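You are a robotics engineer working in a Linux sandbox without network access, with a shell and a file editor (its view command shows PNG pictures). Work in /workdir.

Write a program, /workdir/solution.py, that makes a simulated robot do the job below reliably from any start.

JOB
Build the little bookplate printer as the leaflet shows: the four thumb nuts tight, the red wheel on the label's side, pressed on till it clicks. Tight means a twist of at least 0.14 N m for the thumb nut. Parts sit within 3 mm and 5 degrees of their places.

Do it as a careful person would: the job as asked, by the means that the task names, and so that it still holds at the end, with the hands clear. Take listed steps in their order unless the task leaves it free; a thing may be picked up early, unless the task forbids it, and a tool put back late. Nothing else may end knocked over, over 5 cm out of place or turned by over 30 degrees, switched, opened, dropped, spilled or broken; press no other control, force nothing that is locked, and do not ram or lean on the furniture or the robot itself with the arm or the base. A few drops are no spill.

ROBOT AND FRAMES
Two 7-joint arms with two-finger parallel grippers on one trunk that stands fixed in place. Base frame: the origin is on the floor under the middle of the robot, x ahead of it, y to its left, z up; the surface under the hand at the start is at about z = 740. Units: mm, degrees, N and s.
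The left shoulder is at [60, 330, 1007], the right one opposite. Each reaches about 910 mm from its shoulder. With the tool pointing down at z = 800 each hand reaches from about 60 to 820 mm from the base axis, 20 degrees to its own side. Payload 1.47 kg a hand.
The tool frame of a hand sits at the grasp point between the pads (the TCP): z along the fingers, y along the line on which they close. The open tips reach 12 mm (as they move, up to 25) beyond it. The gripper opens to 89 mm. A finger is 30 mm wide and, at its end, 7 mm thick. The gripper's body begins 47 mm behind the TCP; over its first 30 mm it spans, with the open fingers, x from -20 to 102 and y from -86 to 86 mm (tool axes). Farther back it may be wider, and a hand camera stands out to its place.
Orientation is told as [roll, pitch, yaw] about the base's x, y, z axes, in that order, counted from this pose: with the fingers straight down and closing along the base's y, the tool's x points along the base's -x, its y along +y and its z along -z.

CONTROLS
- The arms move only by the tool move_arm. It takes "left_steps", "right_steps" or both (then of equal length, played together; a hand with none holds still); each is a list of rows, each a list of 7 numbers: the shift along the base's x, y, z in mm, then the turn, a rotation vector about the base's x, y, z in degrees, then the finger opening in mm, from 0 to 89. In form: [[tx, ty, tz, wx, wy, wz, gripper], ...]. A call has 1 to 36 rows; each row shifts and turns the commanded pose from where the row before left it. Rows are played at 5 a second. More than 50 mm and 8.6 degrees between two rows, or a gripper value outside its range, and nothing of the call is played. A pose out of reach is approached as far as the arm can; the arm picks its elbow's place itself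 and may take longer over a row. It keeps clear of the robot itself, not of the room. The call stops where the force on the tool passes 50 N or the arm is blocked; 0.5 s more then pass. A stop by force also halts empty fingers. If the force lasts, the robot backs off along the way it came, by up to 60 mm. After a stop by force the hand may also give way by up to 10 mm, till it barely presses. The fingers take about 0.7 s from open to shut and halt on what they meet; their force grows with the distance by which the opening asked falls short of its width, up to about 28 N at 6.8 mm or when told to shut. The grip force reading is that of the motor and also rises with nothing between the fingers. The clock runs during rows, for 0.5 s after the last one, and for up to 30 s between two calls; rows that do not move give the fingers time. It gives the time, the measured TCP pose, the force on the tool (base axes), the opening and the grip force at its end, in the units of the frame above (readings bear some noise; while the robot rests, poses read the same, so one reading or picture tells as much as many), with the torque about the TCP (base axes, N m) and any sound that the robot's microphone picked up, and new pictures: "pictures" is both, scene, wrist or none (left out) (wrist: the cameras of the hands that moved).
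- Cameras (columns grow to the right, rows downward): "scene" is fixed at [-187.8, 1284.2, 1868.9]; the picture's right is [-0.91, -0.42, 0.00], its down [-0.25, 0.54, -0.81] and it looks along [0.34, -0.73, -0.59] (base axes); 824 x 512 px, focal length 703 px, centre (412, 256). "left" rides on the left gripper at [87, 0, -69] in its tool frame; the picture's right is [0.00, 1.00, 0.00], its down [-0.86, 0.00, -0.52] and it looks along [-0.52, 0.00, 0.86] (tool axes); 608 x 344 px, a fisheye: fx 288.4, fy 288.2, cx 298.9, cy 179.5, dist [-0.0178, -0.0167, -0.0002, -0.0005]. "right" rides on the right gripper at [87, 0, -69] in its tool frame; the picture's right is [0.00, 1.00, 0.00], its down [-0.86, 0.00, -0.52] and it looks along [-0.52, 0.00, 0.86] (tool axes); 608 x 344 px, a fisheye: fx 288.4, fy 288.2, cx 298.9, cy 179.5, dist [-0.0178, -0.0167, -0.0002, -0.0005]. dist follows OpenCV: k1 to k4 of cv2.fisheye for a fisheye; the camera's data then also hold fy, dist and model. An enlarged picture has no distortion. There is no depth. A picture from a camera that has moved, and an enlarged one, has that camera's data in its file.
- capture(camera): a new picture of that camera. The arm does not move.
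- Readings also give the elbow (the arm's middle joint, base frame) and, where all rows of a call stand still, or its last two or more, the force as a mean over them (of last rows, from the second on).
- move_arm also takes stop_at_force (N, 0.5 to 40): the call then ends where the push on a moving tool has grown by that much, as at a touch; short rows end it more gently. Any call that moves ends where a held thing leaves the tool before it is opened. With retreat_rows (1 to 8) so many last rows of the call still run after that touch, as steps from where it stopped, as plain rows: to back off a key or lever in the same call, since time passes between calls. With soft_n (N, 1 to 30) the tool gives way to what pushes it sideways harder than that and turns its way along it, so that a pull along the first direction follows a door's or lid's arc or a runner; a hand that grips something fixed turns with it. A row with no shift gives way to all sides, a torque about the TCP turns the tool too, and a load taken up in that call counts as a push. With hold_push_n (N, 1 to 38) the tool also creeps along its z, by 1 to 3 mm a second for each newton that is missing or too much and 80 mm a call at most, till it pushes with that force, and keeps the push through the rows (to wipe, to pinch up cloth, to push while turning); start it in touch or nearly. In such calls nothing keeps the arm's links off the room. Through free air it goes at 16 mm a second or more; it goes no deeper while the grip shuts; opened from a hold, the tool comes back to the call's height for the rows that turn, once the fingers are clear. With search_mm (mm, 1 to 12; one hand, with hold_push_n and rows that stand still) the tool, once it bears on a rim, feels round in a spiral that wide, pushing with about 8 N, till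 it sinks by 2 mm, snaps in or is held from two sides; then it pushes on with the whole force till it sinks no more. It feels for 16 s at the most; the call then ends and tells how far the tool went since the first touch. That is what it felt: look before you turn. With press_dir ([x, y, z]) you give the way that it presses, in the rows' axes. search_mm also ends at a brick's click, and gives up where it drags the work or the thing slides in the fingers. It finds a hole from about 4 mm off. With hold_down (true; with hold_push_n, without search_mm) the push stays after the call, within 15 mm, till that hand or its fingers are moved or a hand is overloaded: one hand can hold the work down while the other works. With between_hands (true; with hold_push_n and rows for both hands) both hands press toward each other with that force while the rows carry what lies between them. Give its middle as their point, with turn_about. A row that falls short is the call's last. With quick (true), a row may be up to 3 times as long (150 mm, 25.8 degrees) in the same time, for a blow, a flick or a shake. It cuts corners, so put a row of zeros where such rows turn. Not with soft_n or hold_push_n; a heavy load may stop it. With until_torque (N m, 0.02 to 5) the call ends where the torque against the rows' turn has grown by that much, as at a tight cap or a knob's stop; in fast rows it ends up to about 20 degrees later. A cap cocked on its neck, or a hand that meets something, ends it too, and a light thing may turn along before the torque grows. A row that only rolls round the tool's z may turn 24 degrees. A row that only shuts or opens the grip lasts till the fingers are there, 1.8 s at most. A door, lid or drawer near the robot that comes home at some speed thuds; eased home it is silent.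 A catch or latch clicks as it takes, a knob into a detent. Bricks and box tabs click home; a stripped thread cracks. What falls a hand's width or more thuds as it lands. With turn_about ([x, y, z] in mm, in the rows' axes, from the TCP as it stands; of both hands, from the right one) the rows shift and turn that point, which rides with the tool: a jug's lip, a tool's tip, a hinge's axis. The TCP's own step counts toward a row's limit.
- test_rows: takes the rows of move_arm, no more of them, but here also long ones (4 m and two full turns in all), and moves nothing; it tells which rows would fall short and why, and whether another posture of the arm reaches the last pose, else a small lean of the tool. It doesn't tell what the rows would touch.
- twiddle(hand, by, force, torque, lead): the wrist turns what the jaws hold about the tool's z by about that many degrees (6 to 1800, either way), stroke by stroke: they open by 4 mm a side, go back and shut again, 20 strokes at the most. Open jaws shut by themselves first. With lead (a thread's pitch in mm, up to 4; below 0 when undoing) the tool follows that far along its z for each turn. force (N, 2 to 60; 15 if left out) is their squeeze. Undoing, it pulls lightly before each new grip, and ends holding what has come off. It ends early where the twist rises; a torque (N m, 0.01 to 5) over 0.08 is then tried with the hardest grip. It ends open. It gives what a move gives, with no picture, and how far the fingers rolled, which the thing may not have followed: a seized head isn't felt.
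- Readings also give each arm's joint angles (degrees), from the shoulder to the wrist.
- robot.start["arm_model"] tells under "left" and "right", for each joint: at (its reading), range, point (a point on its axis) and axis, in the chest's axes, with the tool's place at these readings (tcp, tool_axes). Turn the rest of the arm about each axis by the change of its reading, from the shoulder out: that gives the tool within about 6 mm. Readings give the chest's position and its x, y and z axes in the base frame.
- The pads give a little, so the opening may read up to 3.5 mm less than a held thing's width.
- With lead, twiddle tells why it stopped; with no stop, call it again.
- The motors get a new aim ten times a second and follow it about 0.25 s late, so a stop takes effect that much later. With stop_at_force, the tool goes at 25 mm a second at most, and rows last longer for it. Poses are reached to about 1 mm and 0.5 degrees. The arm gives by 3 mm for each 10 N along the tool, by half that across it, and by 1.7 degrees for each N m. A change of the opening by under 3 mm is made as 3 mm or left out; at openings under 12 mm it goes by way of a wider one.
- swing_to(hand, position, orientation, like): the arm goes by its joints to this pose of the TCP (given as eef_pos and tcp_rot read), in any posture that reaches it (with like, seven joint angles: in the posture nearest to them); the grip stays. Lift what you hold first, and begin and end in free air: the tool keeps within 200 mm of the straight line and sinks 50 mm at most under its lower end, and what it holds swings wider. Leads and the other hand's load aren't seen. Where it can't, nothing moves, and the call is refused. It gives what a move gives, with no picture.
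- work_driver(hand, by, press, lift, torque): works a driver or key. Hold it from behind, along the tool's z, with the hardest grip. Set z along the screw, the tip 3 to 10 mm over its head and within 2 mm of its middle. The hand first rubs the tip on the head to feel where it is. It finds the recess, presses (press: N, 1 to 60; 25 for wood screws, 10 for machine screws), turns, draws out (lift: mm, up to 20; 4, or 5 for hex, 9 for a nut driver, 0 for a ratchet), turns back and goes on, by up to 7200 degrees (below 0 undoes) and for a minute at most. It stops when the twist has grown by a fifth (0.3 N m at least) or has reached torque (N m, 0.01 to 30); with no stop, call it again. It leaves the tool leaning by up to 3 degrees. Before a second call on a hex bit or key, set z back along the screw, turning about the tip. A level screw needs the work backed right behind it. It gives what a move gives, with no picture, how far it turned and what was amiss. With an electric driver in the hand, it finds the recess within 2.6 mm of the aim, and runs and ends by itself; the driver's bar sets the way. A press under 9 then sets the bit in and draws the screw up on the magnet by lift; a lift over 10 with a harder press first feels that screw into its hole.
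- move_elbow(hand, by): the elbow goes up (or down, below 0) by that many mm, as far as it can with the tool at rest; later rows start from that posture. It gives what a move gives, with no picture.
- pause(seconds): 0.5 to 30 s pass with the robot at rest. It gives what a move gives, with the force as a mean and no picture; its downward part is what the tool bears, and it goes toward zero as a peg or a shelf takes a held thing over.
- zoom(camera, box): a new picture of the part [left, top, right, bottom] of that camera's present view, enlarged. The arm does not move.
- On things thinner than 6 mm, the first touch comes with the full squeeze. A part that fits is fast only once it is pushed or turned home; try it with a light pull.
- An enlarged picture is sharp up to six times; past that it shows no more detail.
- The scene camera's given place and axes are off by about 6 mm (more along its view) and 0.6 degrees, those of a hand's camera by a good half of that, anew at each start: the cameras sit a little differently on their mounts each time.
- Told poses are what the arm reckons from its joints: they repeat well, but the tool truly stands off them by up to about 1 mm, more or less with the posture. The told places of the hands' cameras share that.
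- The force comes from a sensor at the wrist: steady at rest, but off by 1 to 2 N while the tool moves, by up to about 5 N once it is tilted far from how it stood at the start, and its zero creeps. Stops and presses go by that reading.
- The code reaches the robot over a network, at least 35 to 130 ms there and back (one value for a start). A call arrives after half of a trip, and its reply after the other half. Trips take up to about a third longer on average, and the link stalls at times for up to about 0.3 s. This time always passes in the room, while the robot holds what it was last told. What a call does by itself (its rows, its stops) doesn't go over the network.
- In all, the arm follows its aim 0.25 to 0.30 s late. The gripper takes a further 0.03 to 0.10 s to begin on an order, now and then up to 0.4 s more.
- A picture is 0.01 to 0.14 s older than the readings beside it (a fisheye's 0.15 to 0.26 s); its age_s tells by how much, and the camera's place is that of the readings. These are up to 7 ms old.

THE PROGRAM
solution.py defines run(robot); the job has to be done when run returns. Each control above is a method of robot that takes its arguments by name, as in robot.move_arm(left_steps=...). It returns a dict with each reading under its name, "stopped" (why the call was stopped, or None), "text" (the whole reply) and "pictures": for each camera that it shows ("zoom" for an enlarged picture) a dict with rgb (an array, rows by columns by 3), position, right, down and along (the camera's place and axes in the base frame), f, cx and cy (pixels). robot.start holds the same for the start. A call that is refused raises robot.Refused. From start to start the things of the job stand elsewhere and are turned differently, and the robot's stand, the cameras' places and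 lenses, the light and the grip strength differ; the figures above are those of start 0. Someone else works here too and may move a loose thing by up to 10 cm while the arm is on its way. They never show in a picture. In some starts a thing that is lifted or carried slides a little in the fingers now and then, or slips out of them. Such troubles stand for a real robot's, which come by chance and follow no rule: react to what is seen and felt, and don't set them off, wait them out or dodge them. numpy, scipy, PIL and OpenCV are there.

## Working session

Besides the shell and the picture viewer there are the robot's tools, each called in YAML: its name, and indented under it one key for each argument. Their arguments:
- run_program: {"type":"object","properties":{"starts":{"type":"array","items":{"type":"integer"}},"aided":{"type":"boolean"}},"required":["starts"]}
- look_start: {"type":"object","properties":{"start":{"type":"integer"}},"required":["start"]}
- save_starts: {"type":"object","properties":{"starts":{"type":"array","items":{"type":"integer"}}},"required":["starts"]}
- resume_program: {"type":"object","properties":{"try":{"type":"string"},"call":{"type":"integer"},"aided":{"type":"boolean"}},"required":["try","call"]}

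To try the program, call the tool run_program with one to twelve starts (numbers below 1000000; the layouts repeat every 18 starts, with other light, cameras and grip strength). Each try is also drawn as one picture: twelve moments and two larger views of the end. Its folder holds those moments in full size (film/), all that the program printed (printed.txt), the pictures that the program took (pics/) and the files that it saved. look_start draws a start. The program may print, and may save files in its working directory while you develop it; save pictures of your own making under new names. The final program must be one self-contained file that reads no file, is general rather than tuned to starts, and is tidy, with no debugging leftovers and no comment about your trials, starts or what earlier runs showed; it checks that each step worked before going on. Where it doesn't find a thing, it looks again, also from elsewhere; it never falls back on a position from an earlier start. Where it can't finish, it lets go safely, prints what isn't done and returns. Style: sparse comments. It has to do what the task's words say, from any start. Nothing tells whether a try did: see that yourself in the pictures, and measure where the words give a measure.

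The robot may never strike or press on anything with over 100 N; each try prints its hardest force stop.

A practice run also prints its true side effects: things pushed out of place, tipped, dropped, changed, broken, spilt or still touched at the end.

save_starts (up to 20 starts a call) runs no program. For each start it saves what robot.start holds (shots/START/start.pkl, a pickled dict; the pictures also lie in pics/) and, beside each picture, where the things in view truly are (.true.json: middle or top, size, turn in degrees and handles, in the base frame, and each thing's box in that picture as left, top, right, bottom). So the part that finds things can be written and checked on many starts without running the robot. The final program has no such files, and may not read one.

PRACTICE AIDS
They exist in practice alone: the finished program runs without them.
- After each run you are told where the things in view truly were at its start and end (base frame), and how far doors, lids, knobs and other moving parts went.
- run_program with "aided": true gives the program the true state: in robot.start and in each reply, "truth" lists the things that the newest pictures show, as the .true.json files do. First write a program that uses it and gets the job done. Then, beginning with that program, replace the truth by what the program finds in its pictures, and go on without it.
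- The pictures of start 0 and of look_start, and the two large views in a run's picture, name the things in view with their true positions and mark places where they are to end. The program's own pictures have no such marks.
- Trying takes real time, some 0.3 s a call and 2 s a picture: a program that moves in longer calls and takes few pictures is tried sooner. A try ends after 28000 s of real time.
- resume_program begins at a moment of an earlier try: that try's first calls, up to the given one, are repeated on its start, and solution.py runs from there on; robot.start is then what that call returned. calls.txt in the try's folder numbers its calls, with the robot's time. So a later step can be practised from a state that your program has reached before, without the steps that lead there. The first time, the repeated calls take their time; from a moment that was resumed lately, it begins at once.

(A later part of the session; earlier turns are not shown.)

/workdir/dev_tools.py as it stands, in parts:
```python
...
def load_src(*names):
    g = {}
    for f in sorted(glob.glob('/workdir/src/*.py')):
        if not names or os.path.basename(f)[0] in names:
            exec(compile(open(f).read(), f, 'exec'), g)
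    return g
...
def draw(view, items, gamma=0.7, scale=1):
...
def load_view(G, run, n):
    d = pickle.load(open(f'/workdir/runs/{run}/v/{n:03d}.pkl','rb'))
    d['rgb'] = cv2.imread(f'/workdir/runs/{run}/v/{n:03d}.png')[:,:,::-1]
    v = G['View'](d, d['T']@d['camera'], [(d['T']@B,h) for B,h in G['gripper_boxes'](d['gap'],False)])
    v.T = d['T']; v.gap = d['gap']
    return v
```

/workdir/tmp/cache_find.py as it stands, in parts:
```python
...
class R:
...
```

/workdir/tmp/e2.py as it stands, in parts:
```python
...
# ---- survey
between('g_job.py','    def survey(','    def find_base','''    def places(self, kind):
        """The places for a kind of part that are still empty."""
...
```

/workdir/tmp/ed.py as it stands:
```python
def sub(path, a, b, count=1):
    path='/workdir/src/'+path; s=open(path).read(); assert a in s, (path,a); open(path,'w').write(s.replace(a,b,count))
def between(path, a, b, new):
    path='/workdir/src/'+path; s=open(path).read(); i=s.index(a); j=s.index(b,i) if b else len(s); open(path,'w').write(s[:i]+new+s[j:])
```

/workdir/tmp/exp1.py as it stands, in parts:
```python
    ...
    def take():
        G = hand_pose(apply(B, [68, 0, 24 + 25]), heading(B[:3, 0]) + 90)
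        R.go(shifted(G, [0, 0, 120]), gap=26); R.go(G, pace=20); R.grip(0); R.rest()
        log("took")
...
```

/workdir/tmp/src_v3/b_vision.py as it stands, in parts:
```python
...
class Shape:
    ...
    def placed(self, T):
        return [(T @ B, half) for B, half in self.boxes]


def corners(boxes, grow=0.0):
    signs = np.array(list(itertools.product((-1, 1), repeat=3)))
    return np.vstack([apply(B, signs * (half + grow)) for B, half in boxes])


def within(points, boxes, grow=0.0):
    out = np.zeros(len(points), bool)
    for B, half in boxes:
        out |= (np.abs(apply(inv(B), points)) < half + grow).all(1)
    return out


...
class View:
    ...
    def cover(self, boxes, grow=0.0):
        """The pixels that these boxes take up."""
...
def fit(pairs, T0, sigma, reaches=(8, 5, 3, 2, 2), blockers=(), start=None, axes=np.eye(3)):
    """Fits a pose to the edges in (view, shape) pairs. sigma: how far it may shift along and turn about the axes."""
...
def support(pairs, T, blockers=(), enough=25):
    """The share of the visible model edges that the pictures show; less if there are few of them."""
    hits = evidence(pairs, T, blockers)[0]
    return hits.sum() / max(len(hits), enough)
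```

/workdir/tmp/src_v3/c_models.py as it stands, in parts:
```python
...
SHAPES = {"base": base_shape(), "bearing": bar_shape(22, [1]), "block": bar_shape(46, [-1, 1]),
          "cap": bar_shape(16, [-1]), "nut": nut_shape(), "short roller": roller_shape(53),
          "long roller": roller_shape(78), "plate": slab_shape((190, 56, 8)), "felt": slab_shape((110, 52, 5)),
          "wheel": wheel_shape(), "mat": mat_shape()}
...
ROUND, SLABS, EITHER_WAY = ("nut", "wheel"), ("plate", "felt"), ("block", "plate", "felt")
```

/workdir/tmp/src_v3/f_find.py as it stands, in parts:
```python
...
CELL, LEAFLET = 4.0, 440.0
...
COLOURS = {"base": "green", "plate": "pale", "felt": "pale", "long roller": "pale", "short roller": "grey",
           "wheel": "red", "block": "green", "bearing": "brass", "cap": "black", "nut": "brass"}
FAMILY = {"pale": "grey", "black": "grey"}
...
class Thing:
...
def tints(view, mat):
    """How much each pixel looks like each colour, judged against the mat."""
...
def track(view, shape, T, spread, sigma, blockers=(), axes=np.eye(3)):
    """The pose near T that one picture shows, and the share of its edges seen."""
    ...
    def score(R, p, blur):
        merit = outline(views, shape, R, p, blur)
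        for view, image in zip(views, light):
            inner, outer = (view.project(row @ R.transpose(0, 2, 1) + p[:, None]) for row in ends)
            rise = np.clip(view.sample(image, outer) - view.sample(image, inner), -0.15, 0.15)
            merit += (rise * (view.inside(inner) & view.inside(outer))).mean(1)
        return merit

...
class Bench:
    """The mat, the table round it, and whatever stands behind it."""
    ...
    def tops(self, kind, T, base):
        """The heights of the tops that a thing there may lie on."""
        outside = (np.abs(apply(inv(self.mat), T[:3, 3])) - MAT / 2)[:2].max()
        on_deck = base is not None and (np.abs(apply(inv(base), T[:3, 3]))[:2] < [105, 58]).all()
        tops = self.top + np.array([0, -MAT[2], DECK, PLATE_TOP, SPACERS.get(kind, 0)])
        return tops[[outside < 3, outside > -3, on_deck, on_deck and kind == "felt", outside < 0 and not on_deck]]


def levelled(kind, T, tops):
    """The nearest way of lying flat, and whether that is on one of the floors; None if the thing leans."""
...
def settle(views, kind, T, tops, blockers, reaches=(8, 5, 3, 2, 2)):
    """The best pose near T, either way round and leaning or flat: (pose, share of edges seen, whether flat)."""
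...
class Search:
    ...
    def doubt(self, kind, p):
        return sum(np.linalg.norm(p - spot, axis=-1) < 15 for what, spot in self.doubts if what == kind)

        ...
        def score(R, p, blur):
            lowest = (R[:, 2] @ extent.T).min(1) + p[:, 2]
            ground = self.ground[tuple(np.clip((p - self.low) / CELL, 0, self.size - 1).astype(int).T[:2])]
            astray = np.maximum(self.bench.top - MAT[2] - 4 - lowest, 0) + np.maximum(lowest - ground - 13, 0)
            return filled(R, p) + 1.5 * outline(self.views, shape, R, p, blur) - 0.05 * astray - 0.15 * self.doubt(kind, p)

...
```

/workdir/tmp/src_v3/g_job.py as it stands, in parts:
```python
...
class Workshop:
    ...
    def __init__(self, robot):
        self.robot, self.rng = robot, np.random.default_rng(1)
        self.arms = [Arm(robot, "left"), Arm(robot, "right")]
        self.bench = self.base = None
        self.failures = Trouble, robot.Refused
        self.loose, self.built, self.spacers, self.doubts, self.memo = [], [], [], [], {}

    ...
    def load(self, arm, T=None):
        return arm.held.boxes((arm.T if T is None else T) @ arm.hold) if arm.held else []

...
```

```bash
cd /workdir && cat src/f_find.py; cat dev_tools.py | head -40
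```

```text
# ---------------------------------------------------------------- finding things

CELL, LEAFLET = 4.0, 440.0
# The share of its edges from which a part counts as surely seen.
SURE = 0.55
COLOURS = {"base": "green", "plate": "pale", "felt": "pale", "long roller": "pale", "short roller": "grey",
           "wheel": "red", "block": "green", "bearing": "brass", "cap": "black", "nut": "brass"}
FAMILY = {"pale": "grey", "black": "grey"}
UPRIGHT, SIDE, OVER = np.eye(3), turn(X, 90), turn(X, 180)
# How each kind can lie on a flat top, with the height of its origin.
RESTS = {"base": [(UPRIGHT, 0)], "plate": [(UPRIGHT, 4), (OVER, 4)], "felt": [(UPRIGHT, 2.5), (OVER, 2.5)],
         "long roller": [(UPRIGHT, 16)], "short roller": [(UPRIGHT, 16)],
         "wheel": [(UPRIGHT, 21.5), (SIDE, 29), (OVER, 7)], "nut": [(UPRIGHT, 8.5), (SIDE, 12.8), (OVER, 4.5)]}
RESTS.update({kind: [(UPRIGHT, h / 2), (SIDE, 8), (SIDE.T, 8), (OVER, h / 2)] for kind, h in BARS.items()})
# The heights of the battens and cradles that some parts are laid out on.
SPACERS = {"plate": 8, "felt": 8, "long roller": 2, "short roller": 2}
# Other ways round that look much the same.
TWINS = {"bearing": [SIDE, SIDE.T, OVER], "cap": [SIDE, SIDE.T, OVER], "nut": [OVER], "wheel": [OVER],
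         "long roller": [turn(Z, 180)]}


class Thing:
    def __init__(self, kind, T, flat=True, share=1.0):
        self.kind, self.shape, self.share = kind, SHAPES[kind], share
        self.lay(T, flat)

    def lay(self, T, flat):
        """Sets the pose; of the poses that look the same it takes the most upright one."""
        R = T[:3, :3]
        if self.kind.endswith("roller") and abs(R[2, 0]) < 0.99:
            y = unit(np.cross(Z, R[:, 0]))
            R = np.stack([R[:, 0], y, np.cross(R[:, 0], y)], 1)
        elif self.kind in ROUND:
            y = unit(np.cross(Z, R[:, 2]) if abs(R[2, 2]) < 0.999 else np.cross(R[:, 2], X))
            R = np.stack([np.cross(y, R[:, 2]), y, R[:, 2]], 1)
        elif self.kind in EITHER_WAY and R[2, 2] < -0.5:
            R = R @ OVER
        self.T, self.flat = pose(T[:3, 3], R), flat

    def boxes(self, T=None):
        return self.shape.placed(self.T if T is None else T)


def ramp(values, low, high):
    return np.clip((values - low) / (high - low), 0, 1)


def tints(view, mat):
    """How much each pixel looks like each colour, judged against the mat."""
    logs = np.log(view.smooth - 6)
    on_mat = view.cover(SHAPES["mat"].placed(mat), -4) & ~view.cover(view.blockers)
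    shown = logs[on_mat] if on_mat.any() else logs.reshape(-1, 3)
    warm = np.minimum(shown[:, 0] - shown[:, 1], shown[:, 1] - shown[:, 2])
    r, g, b = np.moveaxis(logs - np.median(shown[warm >= np.percentile(warm, 40)], 0), 2, 0)
    green = ramp(g - r, 0.24, 0.34) * ramp(-r, -0.25, -0.1)
    grey = ramp(b - r, 0.08, 0.2) * (1 - green)
    brass = np.maximum(ramp(g - b, 0.14, 0.28), ramp(2 * g - b - r, 0.16, 0.3)) * (1 - green)
    return {"green": green, "grey": grey, "black": grey * ramp(-g, -0.15, 0.05), "pale": grey * ramp(g, -0.3, -0.05),
            "brass": brass, "red": ramp(r - g - 0.6 * np.maximum(g - b, 0), 0.25, 0.5)}


def outline(views, shape, R, p, blur, count=60):
    """For many poses at once, how well the shape's edges lie on edges in the pictures (0 to 1)."""
    rows = shape.rows[np.linspace(0, len(shape.rows) - 1, count).astype(int)].astype(np.float32)
    R, p = R.astype(np.float32), p.astype(np.float32)
    points, tangents = rows[:, :3] @ R.transpose(0, 2, 1) + p[:, None], rows[:, 3:6] @ R.transpose(0, 2, 1)
    hits, seen = np.zeros(len(p)), np.full(len(p), 0.15 * count)
    for view in views:
        near = np.flatnonzero(view.inside(view.project(p), -0.3 * np.ptp(rows[:, :3], axis=0).max()))
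        eye = ((view.eye - p[near])[:, None] @ R[near])[:, 0]
        facing = [eye @ n.T - (n * rows[:, :3]).sum(1) > 0.1 * np.linalg.norm(eye, axis=1)[:, None] for n in (rows[:, 6:9], rows[:, 9:12])]
        uv = view.project(points[near])
        along = view.project(points[near] + tangents[near]) - uv
        weight = (facing[0] | facing[1]) * view.inside(uv) * np.where(facing[0] & facing[1], 0.5, 1)
        u, v = np.moveaxis(np.rint(uv).astype(int) * (weight > 0)[..., None], 2, 0)
        slant = np.rint(np.arctan2(along[..., 1], along[..., 0]) * SLANTS / np.pi).astype(int) % SLANTS
        width = 4 * blur * max(1, 0.6 * view.f / np.linalg.norm(view.eye - p[0]))
        hits[near] += (weight / (1 + (view.distances[slant, v, u] / width) ** 2)).sum(1)
        seen[near] += weight.sum(1)
    return hits / seen


def evolve(score, R, p, spread, rng, axes=np.eye(3), rounds=5, keep=40, brood=16):
    """Improves the best of many poses by trying others round them; returns them best first, with their scores."""
    for k in range(rounds):
        merit = score(R, p, 3.5 * 0.8 ** k)
        order = np.argsort(-merit)
        cells = np.hstack([np.rint(p / spread[:3].max() / 1.5), np.rint(3 * np.abs(R[:, :, 0]))])[order]
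        best = order[np.sort(np.unique(cells, axis=0, return_index=True)[1])[:keep]]
        if k == rounds - 1:
            return [(pose(p[i], R[i]), merit[i]) for i in best]
        noise = rng.normal(size=(len(best), brood, 6)) * spread * 0.75 ** k * np.linspace(0, 1, brood)[:, None] ** 0.5
        R = Rotation.from_rotvec(np.radians(noise[..., 3:].reshape(-1, 3) @ axes.T)).as_matrix() @ np.repeat(R[best], brood, 0)
        p = (p[best, None] + noise[..., :3] @ axes.T).reshape(-1, 3)


def guesses(view, shape, T, spread, axes=np.eye(3)):
    """A few poses round T where the outline suits the picture."""
    rng, spread = np.random.default_rng(0), np.asarray(spread, float)
    noise = rng.normal(size=(1500, 6)) * spread
    R, p = Rotation.from_rotvec(np.radians(noise[:, 3:] @ axes.T)).as_matrix() @ T[:3, :3], T[:3, 3] + noise[:, :3] @ axes.T
    found = evolve(lambda R, p, blur: outline([view], shape, R, p, blur, 120), R, p, spread / 3, rng, axes)
    return [U for U, _ in found[:5:2]]


def track(view, shape, T, spread, sigma, blockers=(), axes=np.eye(3)):
    """The pose near T that one picture shows, and the share of its edges seen."""
    pairs, best, reaches = [(view, shape)], (T, 0.0), (12, 8, 5, 3, 2, 2)
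    for start, first in [(T, 0), (T, 3)] + [(U, 0) for U in guesses(view, shape, T, spread, axes)]:
        U = fit(pairs, T, sigma, reaches[first:], blockers, start, axes)
        share = support(pairs, U, blockers)
        if share > best[1] + 0.03:
            best = U, share
    return best


def find_mat(views):
    """The mat's pose, from its edges and from the lighter wood beyond its ends, and the share of edges seen."""
    shape, light = SHAPES["mat"], [np.log(view.smooth.sum(2)) for view in views]
    ends = np.array([[(x, s * (MAT[1] / 2 + d), 0) for x in range(-120, 121, 30) for s in (-1, 1)] for d in (-14, 14)])

    def score(R, p, blur):
        merit = outline(views, shape, R, p, blur)
        for view, image in zip(views, light):
            inner, outer = (view.project(row @ R.transpose(0, 2, 1) + p[:, None]) for row in ends)
            rise = np.clip(view.sample(image, outer) - view.sample(image, inner), -0.15, 0.15)
            merit += (rise * (view.inside(inner) & view.inside(outer))).mean(1)
        return merit

    grid = np.array(list(itertools.product(range(330, 800, 8), range(-300, 301, 12), range(-8, 9, 2))), float)
    R = Rotation.from_rotvec(np.radians(grid[:, 2:]) * Z).as_matrix()
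    p = np.column_stack([grid[:, :2], np.full(len(grid), TABLE + MAT[2])])
    found = evolve(score, R, p, np.array([5, 8, 0, 0, 0, 1]), np.random.default_rng(0))
    log("mat", [(T[:2, 3].round(), round(m, 2)) for T, m in found[:20:3]])  #dev
    pairs = [(view, shape) for view in views]
    T = fit(pairs, found[0][0], (10, 10, 0.01, 0.01, 0.01, 2))
    return T, support(pairs, T)


class Bench:
    """The mat, the table round it, and whatever stands behind it."""

    def __init__(self, mat, views):
        self.mat, self.top, self.far = mat, mat[2, 3], MAT[0] / 2
        place = lambda box: (mat @ box[0], box[1])
        self.table = [place(span((-self.far - 30, -550, -60), (self.far + 140, 550, -MAT[2])))]
        self.solid = self.table + SHAPES["mat"].placed(mat)
        ys, bare, seen = np.arange(-550, 551, 10), 0, 0
        strip = apply(mat, [[(self.far + x, y, -MAT[2]) for x in (30, 45, 60)] for y in ys])
        for view in views:
            uv = view.project(strip)
            shown = view.inside(uv) & (view.sample(np.float32(view.cover(view.blockers, 2)), uv) == 0)
            shown &= np.abs(strip[..., 1] - view.eye[1]) < 200
            bare = bare + (shown & (view.sample(sum(tints(view, mat).values()), uv) < 0.3)).sum(1)
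            seen = seen + shown.sum(1)
        taken = np.convolve(bare < 0.5 * seen, np.ones(3), "same") > 0
        self.behind = []
        for first, last in np.flatnonzero(np.diff(np.r_[0, taken, 0])).reshape(-1, 2):
            low, high = ys[first], ys[last - 1]
            if high - low > 90:
                board = pose((self.far + 70, (low + high) / 2, 150), turn(Y, 19.3)), np.array([10, (high - low) / 2, 170])
                front = self.far + (40 if abs(high - low - LEAFLET) < 50 else 7)
                self.behind += [place(span((front, low, -MAT[2]), (self.far + 140, high, 67))), place(board)]
            log("behind", low, high)  #dev

    def tops(self, kind, T, base):
        """The heights of the tops that a thing there may lie on."""
        outside = (np.abs(apply(inv(self.mat), T[:3, 3])) - MAT / 2)[:2].max()
        on_deck = base is not None and (np.abs(apply(inv(base), T[:3, 3]))[:2] < [105, 58]).all()
        tops = self.top + np.array([0, -MAT[2], DECK, PLATE_TOP, SPACERS.get(kind, 0)])
        return tops[[outside < 3, outside > -3, on_deck, on_deck and kind == "felt", outside < 0 and not on_deck]]


def levelled(kind, T, tops):
    """The nearest way of lying flat, and whether that is on one of the floors; None if the thing leans."""
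    for rest, height in RESTS[kind]:
        up = T[:3, :3] @ rest[2]
        if kind.endswith("roller"):
            up = np.cross(T[:3, 0], np.cross(Z, T[:3, 0]))
        elif kind in ROUND and rest is SIDE:
            up = np.cross(T[:3, 2], np.cross(Z, T[:3, 2]))
        if angle(up, Z) < 14:
            R = turn(unit(np.cross(up, Z)), angle(up, Z)) @ T[:3, :3]
            z = min((floor + height for floor in tops), key=lambda z: abs(z - T[2, 3]))
            resting = abs(z - T[2, 3]) < 4.5
            return pose([*T[:2, 3], z if resting else T[2, 3]], R), resting
    return None, False


def settle(views, kind, T, tops, blockers, reaches=(8, 5, 3, 2, 2)):
    """The best pose near T, either way round and leaning or flat: (pose, share of edges seen, whether flat)."""
    pairs, options = [(view, SHAPES[kind]) for view in views], []

    def judged(T):
        hits, marks = evidence(pairs, T, blockers)
        share = hits.sum() / max(len(hits), 40)
        return share + 1.6 * (hits - 0.5) @ marks / max(len(hits), 150), share, T

    for twin in [UPRIGHT] + TWINS.get(kind, []):
        merit, share, free = judged(fit(pairs, T @ pose(R=twin), (8, 8, 6, 8, 8, 10), reaches, blockers))
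        options.append((merit, free, share, False))
        flat, resting = levelled(kind, free, tops)
        if flat is not None:
            lean = np.linalg.norm(rotvec(flat[:3, :3] @ free[:3, :3].T))
            sigma = (8, 8, 0.1 if resting and len(views) == 1 else 3, 0.02, 0.02, 10)
            flat_merit, flat_share, flat = judged(fit(pairs, flat, sigma, reaches[1:], blockers))
            if flat_share > share - (0.25 if resting and lean < 4 else 0.05):
                options[-1] = max(merit, flat_merit) + 0.03 * resting, levelled(kind, flat, tops)[0], max(share, flat_share), True
    log("   settle", kind, " ".join("%.2f/%.2f%s" % (s[0], s[2], "f" * s[3]) for s in options))  #dev
    merit, T, share, flat = max(options, key=lambda option: option[0] + 0.06 * (option is options[0] and len(views) == 1))
    return T, min(share, merit), flat


class Search:
    """Looks for parts in a set of views: by colour in a grid of cells over the bench, then by outline."""

    def __init__(self, views, bench, doubts, rng):
        self.views, self.bench, self.doubts, self.rng = views, bench, doubts, rng
        self.low, high = corners(bench.table).min(0) - 20, corners(bench.table).max(0) + 20
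        self.low[2], high[2] = bench.top - MAT[2] - CELL / 2, bench.top + ROD_TOP + 30
        axes = [np.arange(a, b, CELL, np.float32) for a, b in zip(self.low, high)]
        self.size = np.array([len(a) for a in axes])
        self.cells = np.stack(np.meshgrid(*axes, indexing="ij"), -1).reshape(-1, 3)
        self.tints, self.pixels = [tints(view, bench.mat) for view in views], []
        for view in views:
            uv = view.project(self.cells)
            self.pixels.append((np.rint(uv).astype(np.int32) @ [1, view.rgb.shape[1]] * view.inside(uv)).astype(np.int32))
        self.blind = [view.cover(view.blockers, 2) | view.cover(bench.behind, -3) | ~view.cover(bench.table) for view in views]
        self.free = ~within(self.cells, bench.solid + bench.behind, -1.5)
        self.ground = np.full(self.size[:2], bench.top, np.float32)
        self.known, self.blockers, self.base = [], [], None

    def add(self, kind, T):
        boxes = SHAPES[kind].placed(T)
        self.known.append((kind, [view.cover(boxes, 1.5) for view in self.views]))
        self.blockers += boxes
        self.base = T if kind == "base" else self.base
        near = np.flatnonzero(np.abs(self.cells[:, 1] - T[1, 3]) < 130)
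        self.free[near[within(self.cells[near], boxes, -2)]] = False
        for box in boxes:
            (x0, y0, _), (x1, y1, _) = (np.maximum((f(corners([box], 25), 0) - self.low) / CELL, 0).astype(int) for f in (np.min, np.max))
            self.ground[x0:x1, y0:y1] = np.maximum(self.ground[x0:x1, y0:y1], corners([box])[:, 2].max())

    def volume(self, colour, on_top):
        """How well each cell agrees with the colour in the views that show it."""
        total, seen = np.zeros(len(self.cells), np.float32), np.zeros(len(self.cells), np.float32)
        for k, (tint, pixels) in enumerate(zip(self.tints, self.pixels)):
            weight = ~self.blind[k]
            for kind, covers in self.known:
                alike = FAMILY.get(COLOURS[kind], COLOURS[kind]) == FAMILY.get(colour, colour)
                weight = weight & ~(covers[k] & ((alike and not on_top) | (tint[colour] < 0.5)))
            weight[0, 0] = False
            total += (tint[colour] * weight).ravel()[pixels]
            seen += weight.ravel()[pixels]
        return self.free * (total / (seen + 0.4)) ** 2

    def doubt(self, kind, p):
        return sum(np.linalg.norm(p - spot, axis=-1) < 15 for what, spot in self.doubts if what == kind)

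    def fitted(self, kind, T):
        """The thing that the views show near a pose; it counts for nothing if it lies inside another."""
        views = [view for view in self.views if view.inside(view.project(T[:3, 3]), -20)]
        T, share, flat = settle(views, kind, T, self.bench.tops(kind, T, self.base), self.blockers)
        inner = corners([(B, half / 2) for B, half in SHAPES[kind].placed(T)])
        return Thing(kind, T, flat, share * (within(inner, self.blockers, -1).mean() < 0.3))

    def confirm(self, thing):
        """The thing, if it still lies about where it is thought to."""
        found = self.fitted(thing.kind, thing.T)
        log("confirm", thing.kind, found.T[:3, 3], (found.T - thing.T)[:3, 3], "%.2f" % found.share, found.flat)  #dev
        return found if found.share > SURE and not self.doubt(thing.kind, thing.T[:3, 3]) else None

    def find(self, kind, on_top=False):
        """One more part of a kind, or None. With on_top it may lie on something of its own colour."""
        shape, rng, volume = SHAPES[kind], self.rng, self.volume(COLOURS[kind], on_top)
        extent = corners(shape.boxes)
        points = rng.uniform(extent.min(0) - 9, extent.max(0) + 9, (4000, 3))
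        core = points[within(points, shape.boxes, -0.5)][:24]
        halo = points[within(points, shape.boxes, 9) & ~within(points, shape.boxes, 5)][:32]
        probes, signs = np.vstack([core, halo]), np.repeat([1 / len(core), -0.8 / len(halo)], [len(core), len(halo)])
        strides = np.array([self.size[1] * self.size[2], self.size[2], 1])

        def filled(R, p):
            cell = np.rint((probes @ R.transpose(0, 2, 1) + p[:, None] - self.low) / CELL).astype(int)
            return volume[np.clip(cell, 0, self.size - 1) @ strides] @ signs

        def score(R, p, blur):
            lowest = (R[:, 2] @ extent.T).min(1) + p[:, 2]
            ground = self.ground[tuple(np.clip((p - self.low) / CELL, 0, self.size - 1).astype(int).T[:2])]
            astray = np.maximum(self.bench.top - MAT[2] - 4 - lowest, 0) + np.maximum(lowest - ground - 13, 0)
            return filled(R, p) + 1.5 * outline(self.views, shape, R, p, blur) - 0.05 * astray - 0.15 * self.doubt(kind, p)

        middle = core.mean(0) if kind == "base" else np.zeros(3)
        above = self.cells[:, 2] - np.repeat(self.ground, self.size[2]) - middle[2]
        seeds = np.flatnonzero((volume > 0.25) & (np.abs(above) <= CELL / 2 if kind == "base" else above < 45))
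        if not len(seeds):
            return None
        seeds = rng.choice(seeds, min(len(seeds), 2500), False, volume[seeds] ** 2 / (volume[seeds] ** 2).sum())
        turns = [turn(Z, a) @ rest for rest, _ in RESTS[kind][:2] for a in range(0, 360, 8)]
        if kind != "base":
            turns += list(Rotation.from_quat(rng.normal(size=(500, 4))).as_matrix())
        turns = np.array(turns)
        steps = np.rint((probes - middle) @ turns.transpose(0, 2, 1) / CELL).astype(int) @ strides
        rough = np.array([volume.take(seeds[:, None] + step, mode="clip") @ signs for step in steps])
        which = np.argsort(-rough, 0)[:3]
        order = np.argsort(-np.take_along_axis(rough, which, 0).ravel())[:2500]
        R = turns[which.ravel()[order]]
        p = self.cells[seeds[order % len(seeds)]] - R @ middle
        found = evolve(score, R, p, np.array([5, 5, 1, 0, 0, 3] if kind == "base" else [3, 3, 3, 6, 6, 5]), rng)
        results, tried = [], []
        for T, merit in found:
            if len(tried) < 3 and merit > found[0][1] - 0.15 and all(
                    np.linalg.norm(T[:3, 3] - U[:3, 3]) > 8 or np.abs(T[:3, :3].T @ U[:3, :3]).max(0).min() < 0.9 for U in tried):
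                tried.append(T)
                results.append((self.fitted(kind, T), merit))
        thing, merit = max(results, key=lambda result: result[0].share + 0.5 * result[1])
        log("find", kind, on_top, thing.T[:3, 3], thing.T[2, :3], "merit %.2f filled %.2f share %.2f" % (merit, filled(thing.T[None, :3, :3], thing.T[None, :3, 3])[0], thing.share), thing.flat, len(seeds))  #dev
        thing.share -= max(0, 1.35 - merit) / 2
        return thing if thing.share > 0.42 else None
import pickle, glob, json, sys, os
def load_src(*names):
    g = {}
    for f in sorted(glob.glob('/workdir/src/*.py')):
        if not names or os.path.basename(f)[0] in names:
            exec(compile(open(f).read(), f, 'exec'), g)
    return g
import numpy as np, cv2
from scipy.spatial.transform import Rotation as Rot
def load_shot(path):
    z, st, hand = pickle.load(open(path,'rb'))
    T = np.eye(4); T[:3,:3] = Rot.from_euler('xyz', st[hand+'_tcp_rot'], degrees=True).as_matrix()@np.diag([-1,1,-1.]); T[:3,3]=st[hand+'_eef_pos']
    C = np.eye(4); C[:3,:3] = Rot.from_matrix(np.stack([z['right'],z['down'],z['along']],1)).as_matrix(); C[:3,3]=z['position']
    return z, T, C, st[hand+'_finger_gap']
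def draw(view, items, gamma=0.7, scale=1):
    im = np.clip(255*(view.rgb[:,:,::-1]/255.)**gamma,0,255).astype(np.uint8).copy()
    if scale!=1: im=cv2.resize(im,None,fx=scale,fy=scale,interpolation=cv2.INTER_CUBIC)
    for shape,T in items:
        p,uv,n,tags = view.edges(shape,T)
        if not len(p): continue
        o,s = view.search(uv,n,2.5)
        for q,oo,ss in zip(uv,o,s):
            q=(q+0.5)*scale-0.5
            cv2.circle(im,(int(q[0]*16),int(q[1]*16)),14,(0,255,0) if abs(oo)<1.5 and ss>0.027 else (0,0,255),-1,cv2.LINE_AA,4)
    return im
def load_view(G, run, n):
    d = pickle.load(open(f'/workdir/runs/{run}/v/{n:03d}.pkl','rb'))
    d['rgb'] = cv2.imread(f'/workdir/runs/{run}/v/{n:03d}.png')[:,:,::-1]
    v = G['View'](d, d['T']@d['camera'], [(d['T']@B,h) for B,h in G['gripper_boxes'](d['gap'],False)])
    v.T = d['T']; v.gap = d['gap']
    return v
```

```bash
cd /workdir && python3 - <<'EOF'
import sys; sys.path.insert(0,'tmp')
from ed import *
f='f_find.py'
sub(f,"        merit = score(R, p, 3.5 * 0.8 ** k)\n","        merit = np.concatenate([score(R[i:i + 1500], p[i:i + 1500], 3.5 * 0.8 ** k) for i in range(0, len(p), 1500)])\n")
sub(f,"        width = 4 * blur * max(1, 0.6 * view.f / np.linalg.norm(view.eye - p[0]))\n","        width = 4 * blur * np.maximum(1, 0.6 * view.f / np.linalg.norm(view.eye - p[near], axis=1))[:, None]\n")
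between(f,"        axes = [np.arange(a, b, CELL, np.float32)","    def doubt(self",'''        self.size = np.ceil((high - self.low) / CELL).astype(int)
        self.tints = [{colour: np.uint8(255 * tint) for colour, tint in tints(view, bench.mat).items()} for view in views]
        self.blind = [view.cover(view.blockers, 2) | view.cover(bench.behind, -3) | ~view.cover(bench.table) for view in views]
        self.free, self.ground = np.ones(self.size, bool), np.full(self.size[:2], bench.top)
        self.known, self.blockers, self.base = collections.defaultdict(list), [], None
        self.fill(bench.solid + bench.behind, -1.5)

    def window(self, box, grow):
        """The ranges of the cells round a box."""
        low, high = (np.clip((f(corners([box], grow), 0) - self.low) / CELL, 0, self.size).astype(int) for f in (np.min, np.max))
        return tuple(map(slice, low, high))

    def fill(self, boxes, grow):
        for box in boxes:
            window = self.window(box, CELL)
            cells = self.low + CELL * np.moveaxis(np.mgrid[window], 0, -1)
            self.free[window] &= ~within(cells.reshape(-1, 3), [box], grow).reshape(cells.shape[:3])

    def add(self, kind, T):
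        boxes = SHAPES[kind].placed(T)
        self.known[FAMILY.get(COLOURS[kind], COLOURS[kind])] += boxes
        self.blockers += boxes
        self.base = T if kind == "base" else self.base
        self.fill(boxes, -2)
        for box in boxes:
            ground = self.ground[self.window(box, 25)[:2]]
            ground[:] = np.maximum(ground, corners([box])[:, 2].max())

    def volume(self, colour, on_top):
        """How well each cell agrees with the colour in the views that show it."""
        sums = np.zeros((*self.size[[2, 0, 1]], 2), np.float32)
        for view, tint, blind in zip(self.views, self.tints, self.blind):
            alike = view.cover([] if on_top else self.known[FAMILY.get(colour, colour)], 1.5)
            weight = ~blind & ~alike & ~(view.cover(self.blockers, 1.5) & (tint[colour] < 128))
            image = np.dstack([tint[colour] * weight / np.float32(255), weight])
            K = np.array([[view.f, 0, view.mid[0]], [0, view.f, view.mid[1]], [0, 0, 1]]) @ view.R.T
            for k, layer in enumerate(sums):
                H = K @ np.stack([CELL * Y, CELL * X, self.low + k * CELL * Z - view.eye], 1)
                layer += cv2.warpPerspective(image, H, layer.shape[1::-1], flags=cv2.INTER_NEAREST | cv2.WARP_INVERSE_MAP)
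        return (self.free * np.moveaxis(sums[..., 0] / (sums[..., 1] + 0.4), 0, 2) ** 2).ravel()

''')
between(f,"        above = self.cells[:, 2]","        if not len(seeds):",'''        seeds = np.flatnonzero(volume > 0.25)
        i, j, k = np.unravel_index(seeds, self.size)
        above = self.low[2] + CELL * k - self.ground[i, j] - middle[2]
        seeds = seeds[np.abs(above) <= CELL / 2 if kind == "base" else above < 45]
''')
sub(f,"""        rough = np.array([volume.take(seeds[:, None] + step, mode="clip") @ signs for step in steps])
        which = np.argsort(-rough, 0)[:3]
""","""        rough = np.array([volume.take(seeds[:, None] + step, mode="clip") @ np.float32(signs) for step in steps])
        which = np.argpartition(-rough, 3, 0)[:3].copy()
""")
sub(f,"        p = self.cells[seeds[order % len(seeds)]] - R @ middle\n","        p = self.low + CELL * np.transpose(np.unravel_index(seeds[order % len(seeds)], self.size)) - R @ middle\n")
EOF
sed -i 's/len(s.cells)/s.size/' tmp/mem.py; python3 tmp/mem.py 031_start1017; cat tmp/cache_find.py | head -40
```

```text
start rss 77 hwm 77 anon 36
loaded rss 81 hwm 81 anon 39
views (608, 608, 3) (608, 608, 3) rss 152 hwm 152 anon 108
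mat0 rss 212 hwm 212 anon 164 1.0520336627960205
mat [430.35034468 -10.7628456  748.99998554] rss 267 hwm 267 anon 219 5.901466369628906
bench rss 267 hwm 267 anon 219
search [124 286  39] rss 268 hwm 268 anon 220 6.414506912231445
base rss 269 hwm 269 anon 220 7.932403564453125
parts rss 280 hwm 280 anon 231 29.80561065673828
[('plate', [344.4, -271.1, 761.0], 0.82), ('felt', [338.3, -10.8, 759.5], 0.71), ('long roller', [499.6, -176.7, 767.0], 0.65), ('short roller', [499.0, -251.2, 767.0], 0.78), ('wheel', [525.9, -431.8, 770.5], 0.82), ('block', [517.7, 386.6, 772.0], 0.98), ('block', [470.5, 174.6, 772.0], 0.84), ('bearing', [442.6, 334.1, 760.0], 0.97), ('bearing', [339.7, 409.8, 760.0], 0.96), ('cap', [405.5, 175.0, 757.0], 0.91), ('cap', [357.1, 87.1, 757.0], 0.86), ('nut', [414.6, 256.9, 757.5], 0.93), ('nut', [518.4, 174.9, 757.5], 0.81), ('nut', [370.6, 269.9, 757.5], 0.95), ('nut', [355.4, 135.0, 757.5], 0.85)]
import sys,time; sys.path[:0]=['/workdir','/workdir/tmp']
from col import *
import pickle
np.set_printoptions(precision=1,suppress=True)
G['log']=lambda *a: None
class R:
    class Refused(Exception): pass
for S in [int(a) for a in sys.argv[1:]]:
    r=R(); r.start=pickle.load(open(f'shots/{S%18}/start.pkl','rb'))
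    job=Job(r); vs=[load_view(G,f'020_start{S}',n) for n in range(1,13)]
    mat,sh=find_mat(vs); job.bench=Bench(mat,vs); t=time.time()
    job.tiles=lambda extra=False: print('  AGAIN') or []
    job.survey(vs)
    old=pickle.load(open(f'tmp/found{S%18}.pkl','rb'))['loose']
    diff=[(t.kind,t.T[:3,3],t.T[2,:3],t.flat) for t in job.loose if not any(k==t.kind and np.abs(T-t.T)[:3,3].max()<1.5 and abs(T[2,2]-t.T[2,2])<.1 and f==t.flat for k,T,f in old)]
    pickle.dump(dict(bench=job.bench.__dict__,base=job.base,loose=[(t.kind,t.T,t.flat) for t in job.loose]),open(f'tmp/foundB{S%18}.pkl','wb'))
    print(S,S%18,round(sh,2),len(job.loose),'min share',min((round(float(t.share),2),t.kind) for t in job.loose),[(t.kind,t.T[2,:3].round(2)) for t in job.loose if not t.flat or t.T[2,2]<.9],'%.0fs'%(time.time()-t),'DIFF',diff,flush=True)
```

```bash
cd /workdir && ls -d runs/020_* | sed 's/.*start//' | tr '\n' ' '; echo; A=$(ls -d runs/020_* | sed 's/.*start//' | head -6); B=$(ls -d runs/020_* | sed 's/.*start//' | tail -n +7); (OMP_NUM_THREADS=1 python3 tmp/cache_find.py $A > tmp/o1.txt 2>&1 & OMP_NUM_THREADS=1 python3 tmp/cache_find.py $B > tmp/o2.txt 2>&1; wait); cat tmp/o1.txt tmp/o2.txt | sed 's/array//g' | cut -c1-260
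```

```text
36 38 40 43 44 45 46 47 48 49 50 53 
36 0 0.7 15 min share (0.64, 'long roller') [('cap', ([-0., -1., -0.])), ('nut', ([-0.7,  0. ,  0.7]))] 23s DIFF [('plate', ([ 395.5, -320.6,  761. ]), ([-0., -0.,  1.]), True)]
38 2 0.72 15 min share (0.6, 'long roller') [('cap', ([-0.2, -0. ,  1. ])), ('cap', ([-0.2, -0. ,  1. ])), ('nut', ([-0.8,  0. ,  0.7]))] 25s DIFF [('plate', ([ 495.6, -320.4,  761. ]), ([-0., -0.,  1.]), True), ('felt', ([488.4, -60.4, 759.5]), ([-0., -0.,  1
40 4 0.72 15 min share (0.73, 'long roller') [('nut', ([-0.7,  0. ,  0.7]))] 25s DIFF [('plate', ([ 339.8, -186.4,  761. ]), ([0., 0., 1.]), True), ('felt', ([333.2,  73.9, 759.5]), ([ 0., -0.,  1.]), True), ('long roller', ([495. , -91.8, 767. ]), ([-0.,  0.,
43 7 0.75 15 min share (0.6, 'long roller') [('cap', ([ 0.,  1., -0.]))] 26s DIFF [('felt', ([438.4, -60.3, 759.5]), ([0., 0., 1.]), True)]
44 8 0.6 15 min share (0.61, 'felt') [('nut', ([-0.7,  0. ,  0.7])), ('nut', ([-1.,  0., -0.]))] 33s DIFF [('plate', ([ 393.3, -213.4,  761. ]), ([-0., -0.,  1.]), True), ('long roller', ([ 548.4, -118.5,  767. ]), ([0., 0., 1.]), True), ('short roller', ([ 54
45 9 0.75 15 min share (0.73, 'long roller') [] 25s DIFF [('plate', ([ 345. , -269.9,  761. ]), ([-0.,  0.,  1.]), True), ('felt', ([338.2, -10. , 759.5]), ([0., 0., 1.]), True), ('block', ([517.9, 387.1, 772. ]), ([-0.,  0.,  1.]), True)]
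46 10 0.71 15 min share (0.65, 'long roller') [('nut', ([-0.8,  0. ,  0.7]))] 26s DIFF [('plate', ([ 442.3, -131.5,  761. ]), ([ 0., -0.,  1.]), True), ('felt', ([435.5, 128.7, 759.5]), ([-0., -0.,  1.]), True)]
47 11 0.79 15 min share (0.74, 'long roller') [('nut', ([-1.,  0., -0.]))] 26s DIFF [('plate', ([ 445. , -269.8,  761. ]), ([ 0., -0.,  1.]), True)]
48 12 0.69 15 min share (0.62, 'long roller') [('cap', ([ 0.1, -0.2,  1. ]))] 25s DIFF [('short roller', ([ 700.6, -201.4,  765. ]), ([-0., -0.,  1.]), True)]
49 13 0.58 15 min share (0.58, 'long roller') [('bearing', ([0.1, 0.3, 1. ])), ('nut', ([-0.3,  0. ,  0.9])), ('nut', ([-0.3,  0. ,  0.9]))] 29s DIFF [('plate', ([ 445.7, -169.2,  761. ]), ([ 0., -0.,  1.]), True), ('felt', ([438.7,  91.9, 759.5]), ([0., 0., 1
50 14 0.55 15 min share (0.61, 'long roller') [('nut', ([-0.7,  0. ,  0.7]))] 27s DIFF [('plate', ([ 445.6, -221.2,  761. ]), ([0., 0., 1.]), True), ('felt', ([438.3,  39.6, 759.5]), ([-0., -0.,  1.]), True), ('short roller', ([ 600.2, -200.9,  767. ]), ([0., 
53 17 0.67 15 min share (0.55, 'long roller') [('nut', ([-0.3,  0. ,  0.9]))] 24s DIFF [('plate', ([ 495.1, -170.5,  761. ]), ([-0., -0.,  1.]), True), ('felt', ([488.3,  89.5, 759.5]), ([0., 0., 1.]), True)]
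```

```bash
cd /workdir && grep -A22 "===== felt" runs/031_start1023/log.txt | cut -c1-170
```

```text
===== felt
plan felt ('12.1', array([538.34, -60.62, 759.5 ]), 'right', array([59.  ,  0.  , 20.88]), array([ 0.,  0., -1.]), (66, 66), -90)
travel right [538.9   -1.63 850.37] cost 0 top 966
    593.9 r [539.4  -1.7 850.5] yaw 269.8 [-0.2 -0. ] F [0.4 0.2 0.1] M [-0.02  0.08  0.02] gap 65.7 q [-113  -35  140   98   26   57  -72] 
  view 86 right [539.4  -1.7 850.5] 65.7
   settle felt 0.97/0.87
look felt [537.49 -59.69 761.91] [-0.85  0.93  2.41] [0.27 0.08 0.36] 0.87 False
plan felt ('10.6', array([537.49, -59.69, 761.91]), 'right', array([59.  ,  0.  , 20.88]), array([ 0.,  0., -1.]), (66, 66), -90)
travel right [537.8   -1.12 853.07] cost 0 top 853
    596.5 r [537.9  -1.4 853.4] yaw 269.7 [0.2 0.3] F [ 0.6 -0.3  0. ] M [0.04 0.09 0.01] gap 65.7 q [-112  -34  140   98   26   57  -72] 
  view 87 right [537.9  -1.4 853.4] 65.7
   settle felt 0.97/0.87
look felt [537.11 -59.82 761.59] [-0.38 -0.13 -0.32] [ 0.    0.09 -0.08] 0.87 False
    598.0 r [537.3  -1.2 806.5] yaw 269.8 [-0.1  0.2] F [0.7 0.1 0.2] M [-0.02  0.12  0.01] gap 65.7 q [-113  -39  142  100   30   52  -74] 
    599.6 r [537.8  -0.3 783. ] yaw 269.8 [-0.1  0.2] F [0.5 0.  0.2] M [0.   0.11 0.01] gap 65.7 q [-114  -41  143  100   32   50  -75] 
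    600.8 r [538.4   0.8 784.2] yaw 269.8 [0.  0.3] F [1.9 2.2 1.6] M [ 0.01  0.1  -0.02] gap 42.9 q [-114  -41  143  100   32   50  -75] 
    602.4 r [537.7  -0.4 782.7] yaw 269.8 [0.  0.3] F [ 0.5 -0.2  0.1] M [0.04 0.08 0.01] gap 65.7 q [-114  -41  143  100   32   50  -75] 
TROUBLE the fingers missed the felt
    603.4 r [537.7  -0.3 782.8] yaw 269.8 [0.  0.3] F [ 0.6 -0.2  0. ] M [0.03 0.11 0.01] gap 65.7 q [-114  -41  143  100   32   50  -75] 
    604.8 r [537.7  -1.  813. ] yaw 269.8 [0.  0.3] F [ 0.5 -0.1 -0.1] M [0.01 0.1  0.01] gap 65.7 q [-114  -38  142  100   28   52  -73] 
    606.5 r [537.6  -0.7 906.1] yaw 269.8 [0.  0.3] F [0.7 0.1 0.1] M [-0.03  0.12  0.01] gap 65.7 q [-112  -30  138   95   22   63  -69] 
travel right [ 579.27  -10.17 1005.07] cost 0 top 1005
    608.9 r [ 578.9  -10.4 1004.4] yaw 269.8 [-0.3 11.8] F [ 0.2 -0.3 -0.2] M [0.04 0.04 0.03] gap 88.8 q [-120  -28  137   82   31   74  -77] 
```

```bash
cd /workdir && cat > tmp/t9.py <<'EOF'
import sys; sys.path[:0]=['/workdir']
from dev_tools import *
G=load_src(); G['log']=print; globals().update({k:v for k,v in G.items() if not k.startswith('__')})
np.set_printoptions(precision=2,suppress=True)
d=pickle.load(open('runs/031_start1023/state_plate1.pkl','rb'))
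v=load_view(G,'031_start1023',86)
T=[T for k,T,f in d['loose'] if k=='felt'][0]; sh=SHAPES['felt']
b=Bench.__new__(Bench); b.__dict__.update(d['bench']); print(b.tops('felt',T,d['base']))
T1,s=track(v,sh,T,(4,4,.5,1,1,4),(8,8,2,4,4,8)); print(T1[:3,3],s)
U,s,f=settle([v],'felt',T1,b.tops('felt',T,d['base']),[],(16,12,8,5,3,2)); print(U[:3,3],s,f)
F,r=levelled('felt',U,b.tops('felt',T,d['base'])); F=fit([(v,sh)],F,(8,8,.1,.02,.02,10),(12,8,5,3,2)); print(F[:3,3],r,support([(v,sh)],F))
cv2.imwrite('tmp/a.png',np.hstack([draw(v,[(sh,U)]),draw(v,[(sh,F)])]))
EOF
python3 tmp/t9.py
```

```text
[749. 757.]
[537.48 -59.73 761.86] 0.8689655172413793
   settle felt 0.97/0.87
[537.49 -59.69 761.91] 0.8689655172413793 False
[537.83 -61.26 759.5 ] True 0.43448275862068964
```

View /workdir/tmp/a.png

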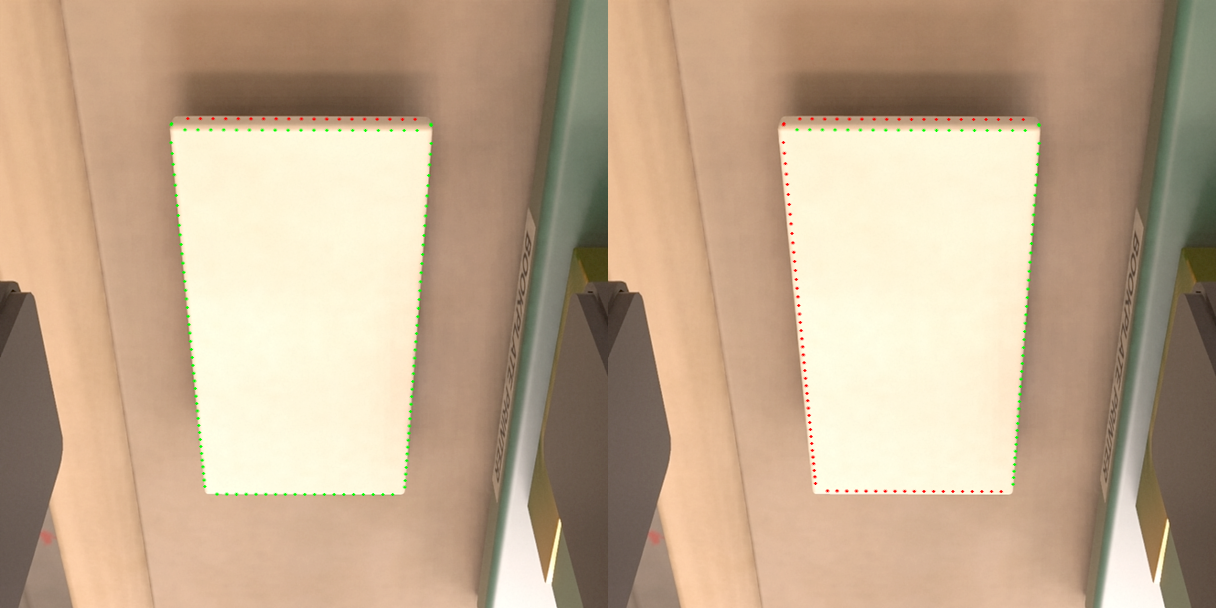

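```bash
cd /workdir && python3 - <<'EOF'
import sys; sys.path.insert(0,'tmp')
from ed import *
sub('f_find.py',"""            if flat_share > share - (0.25 if resting and lean < 4 else 0.05):
""","""            if flat_share > share - ((0.6 if kind in SLABS else 0.25) if resting and lean < 4 else 0.05):
""")
sub('g_job.py',"self.failures = Trouble, robot.Refused","self.failures = Trouble, robot.Refused, ValueError, cv2.error")
EOF
python3 tmp/t9.py | tail -2; ./mk.sh dev
```

```text
[537.83 -61.26 759.5 ] 0.8689655172413793 True
[537.83 -61.26 759.5 ] True 0.43448275862068964
1862 solution.py
```

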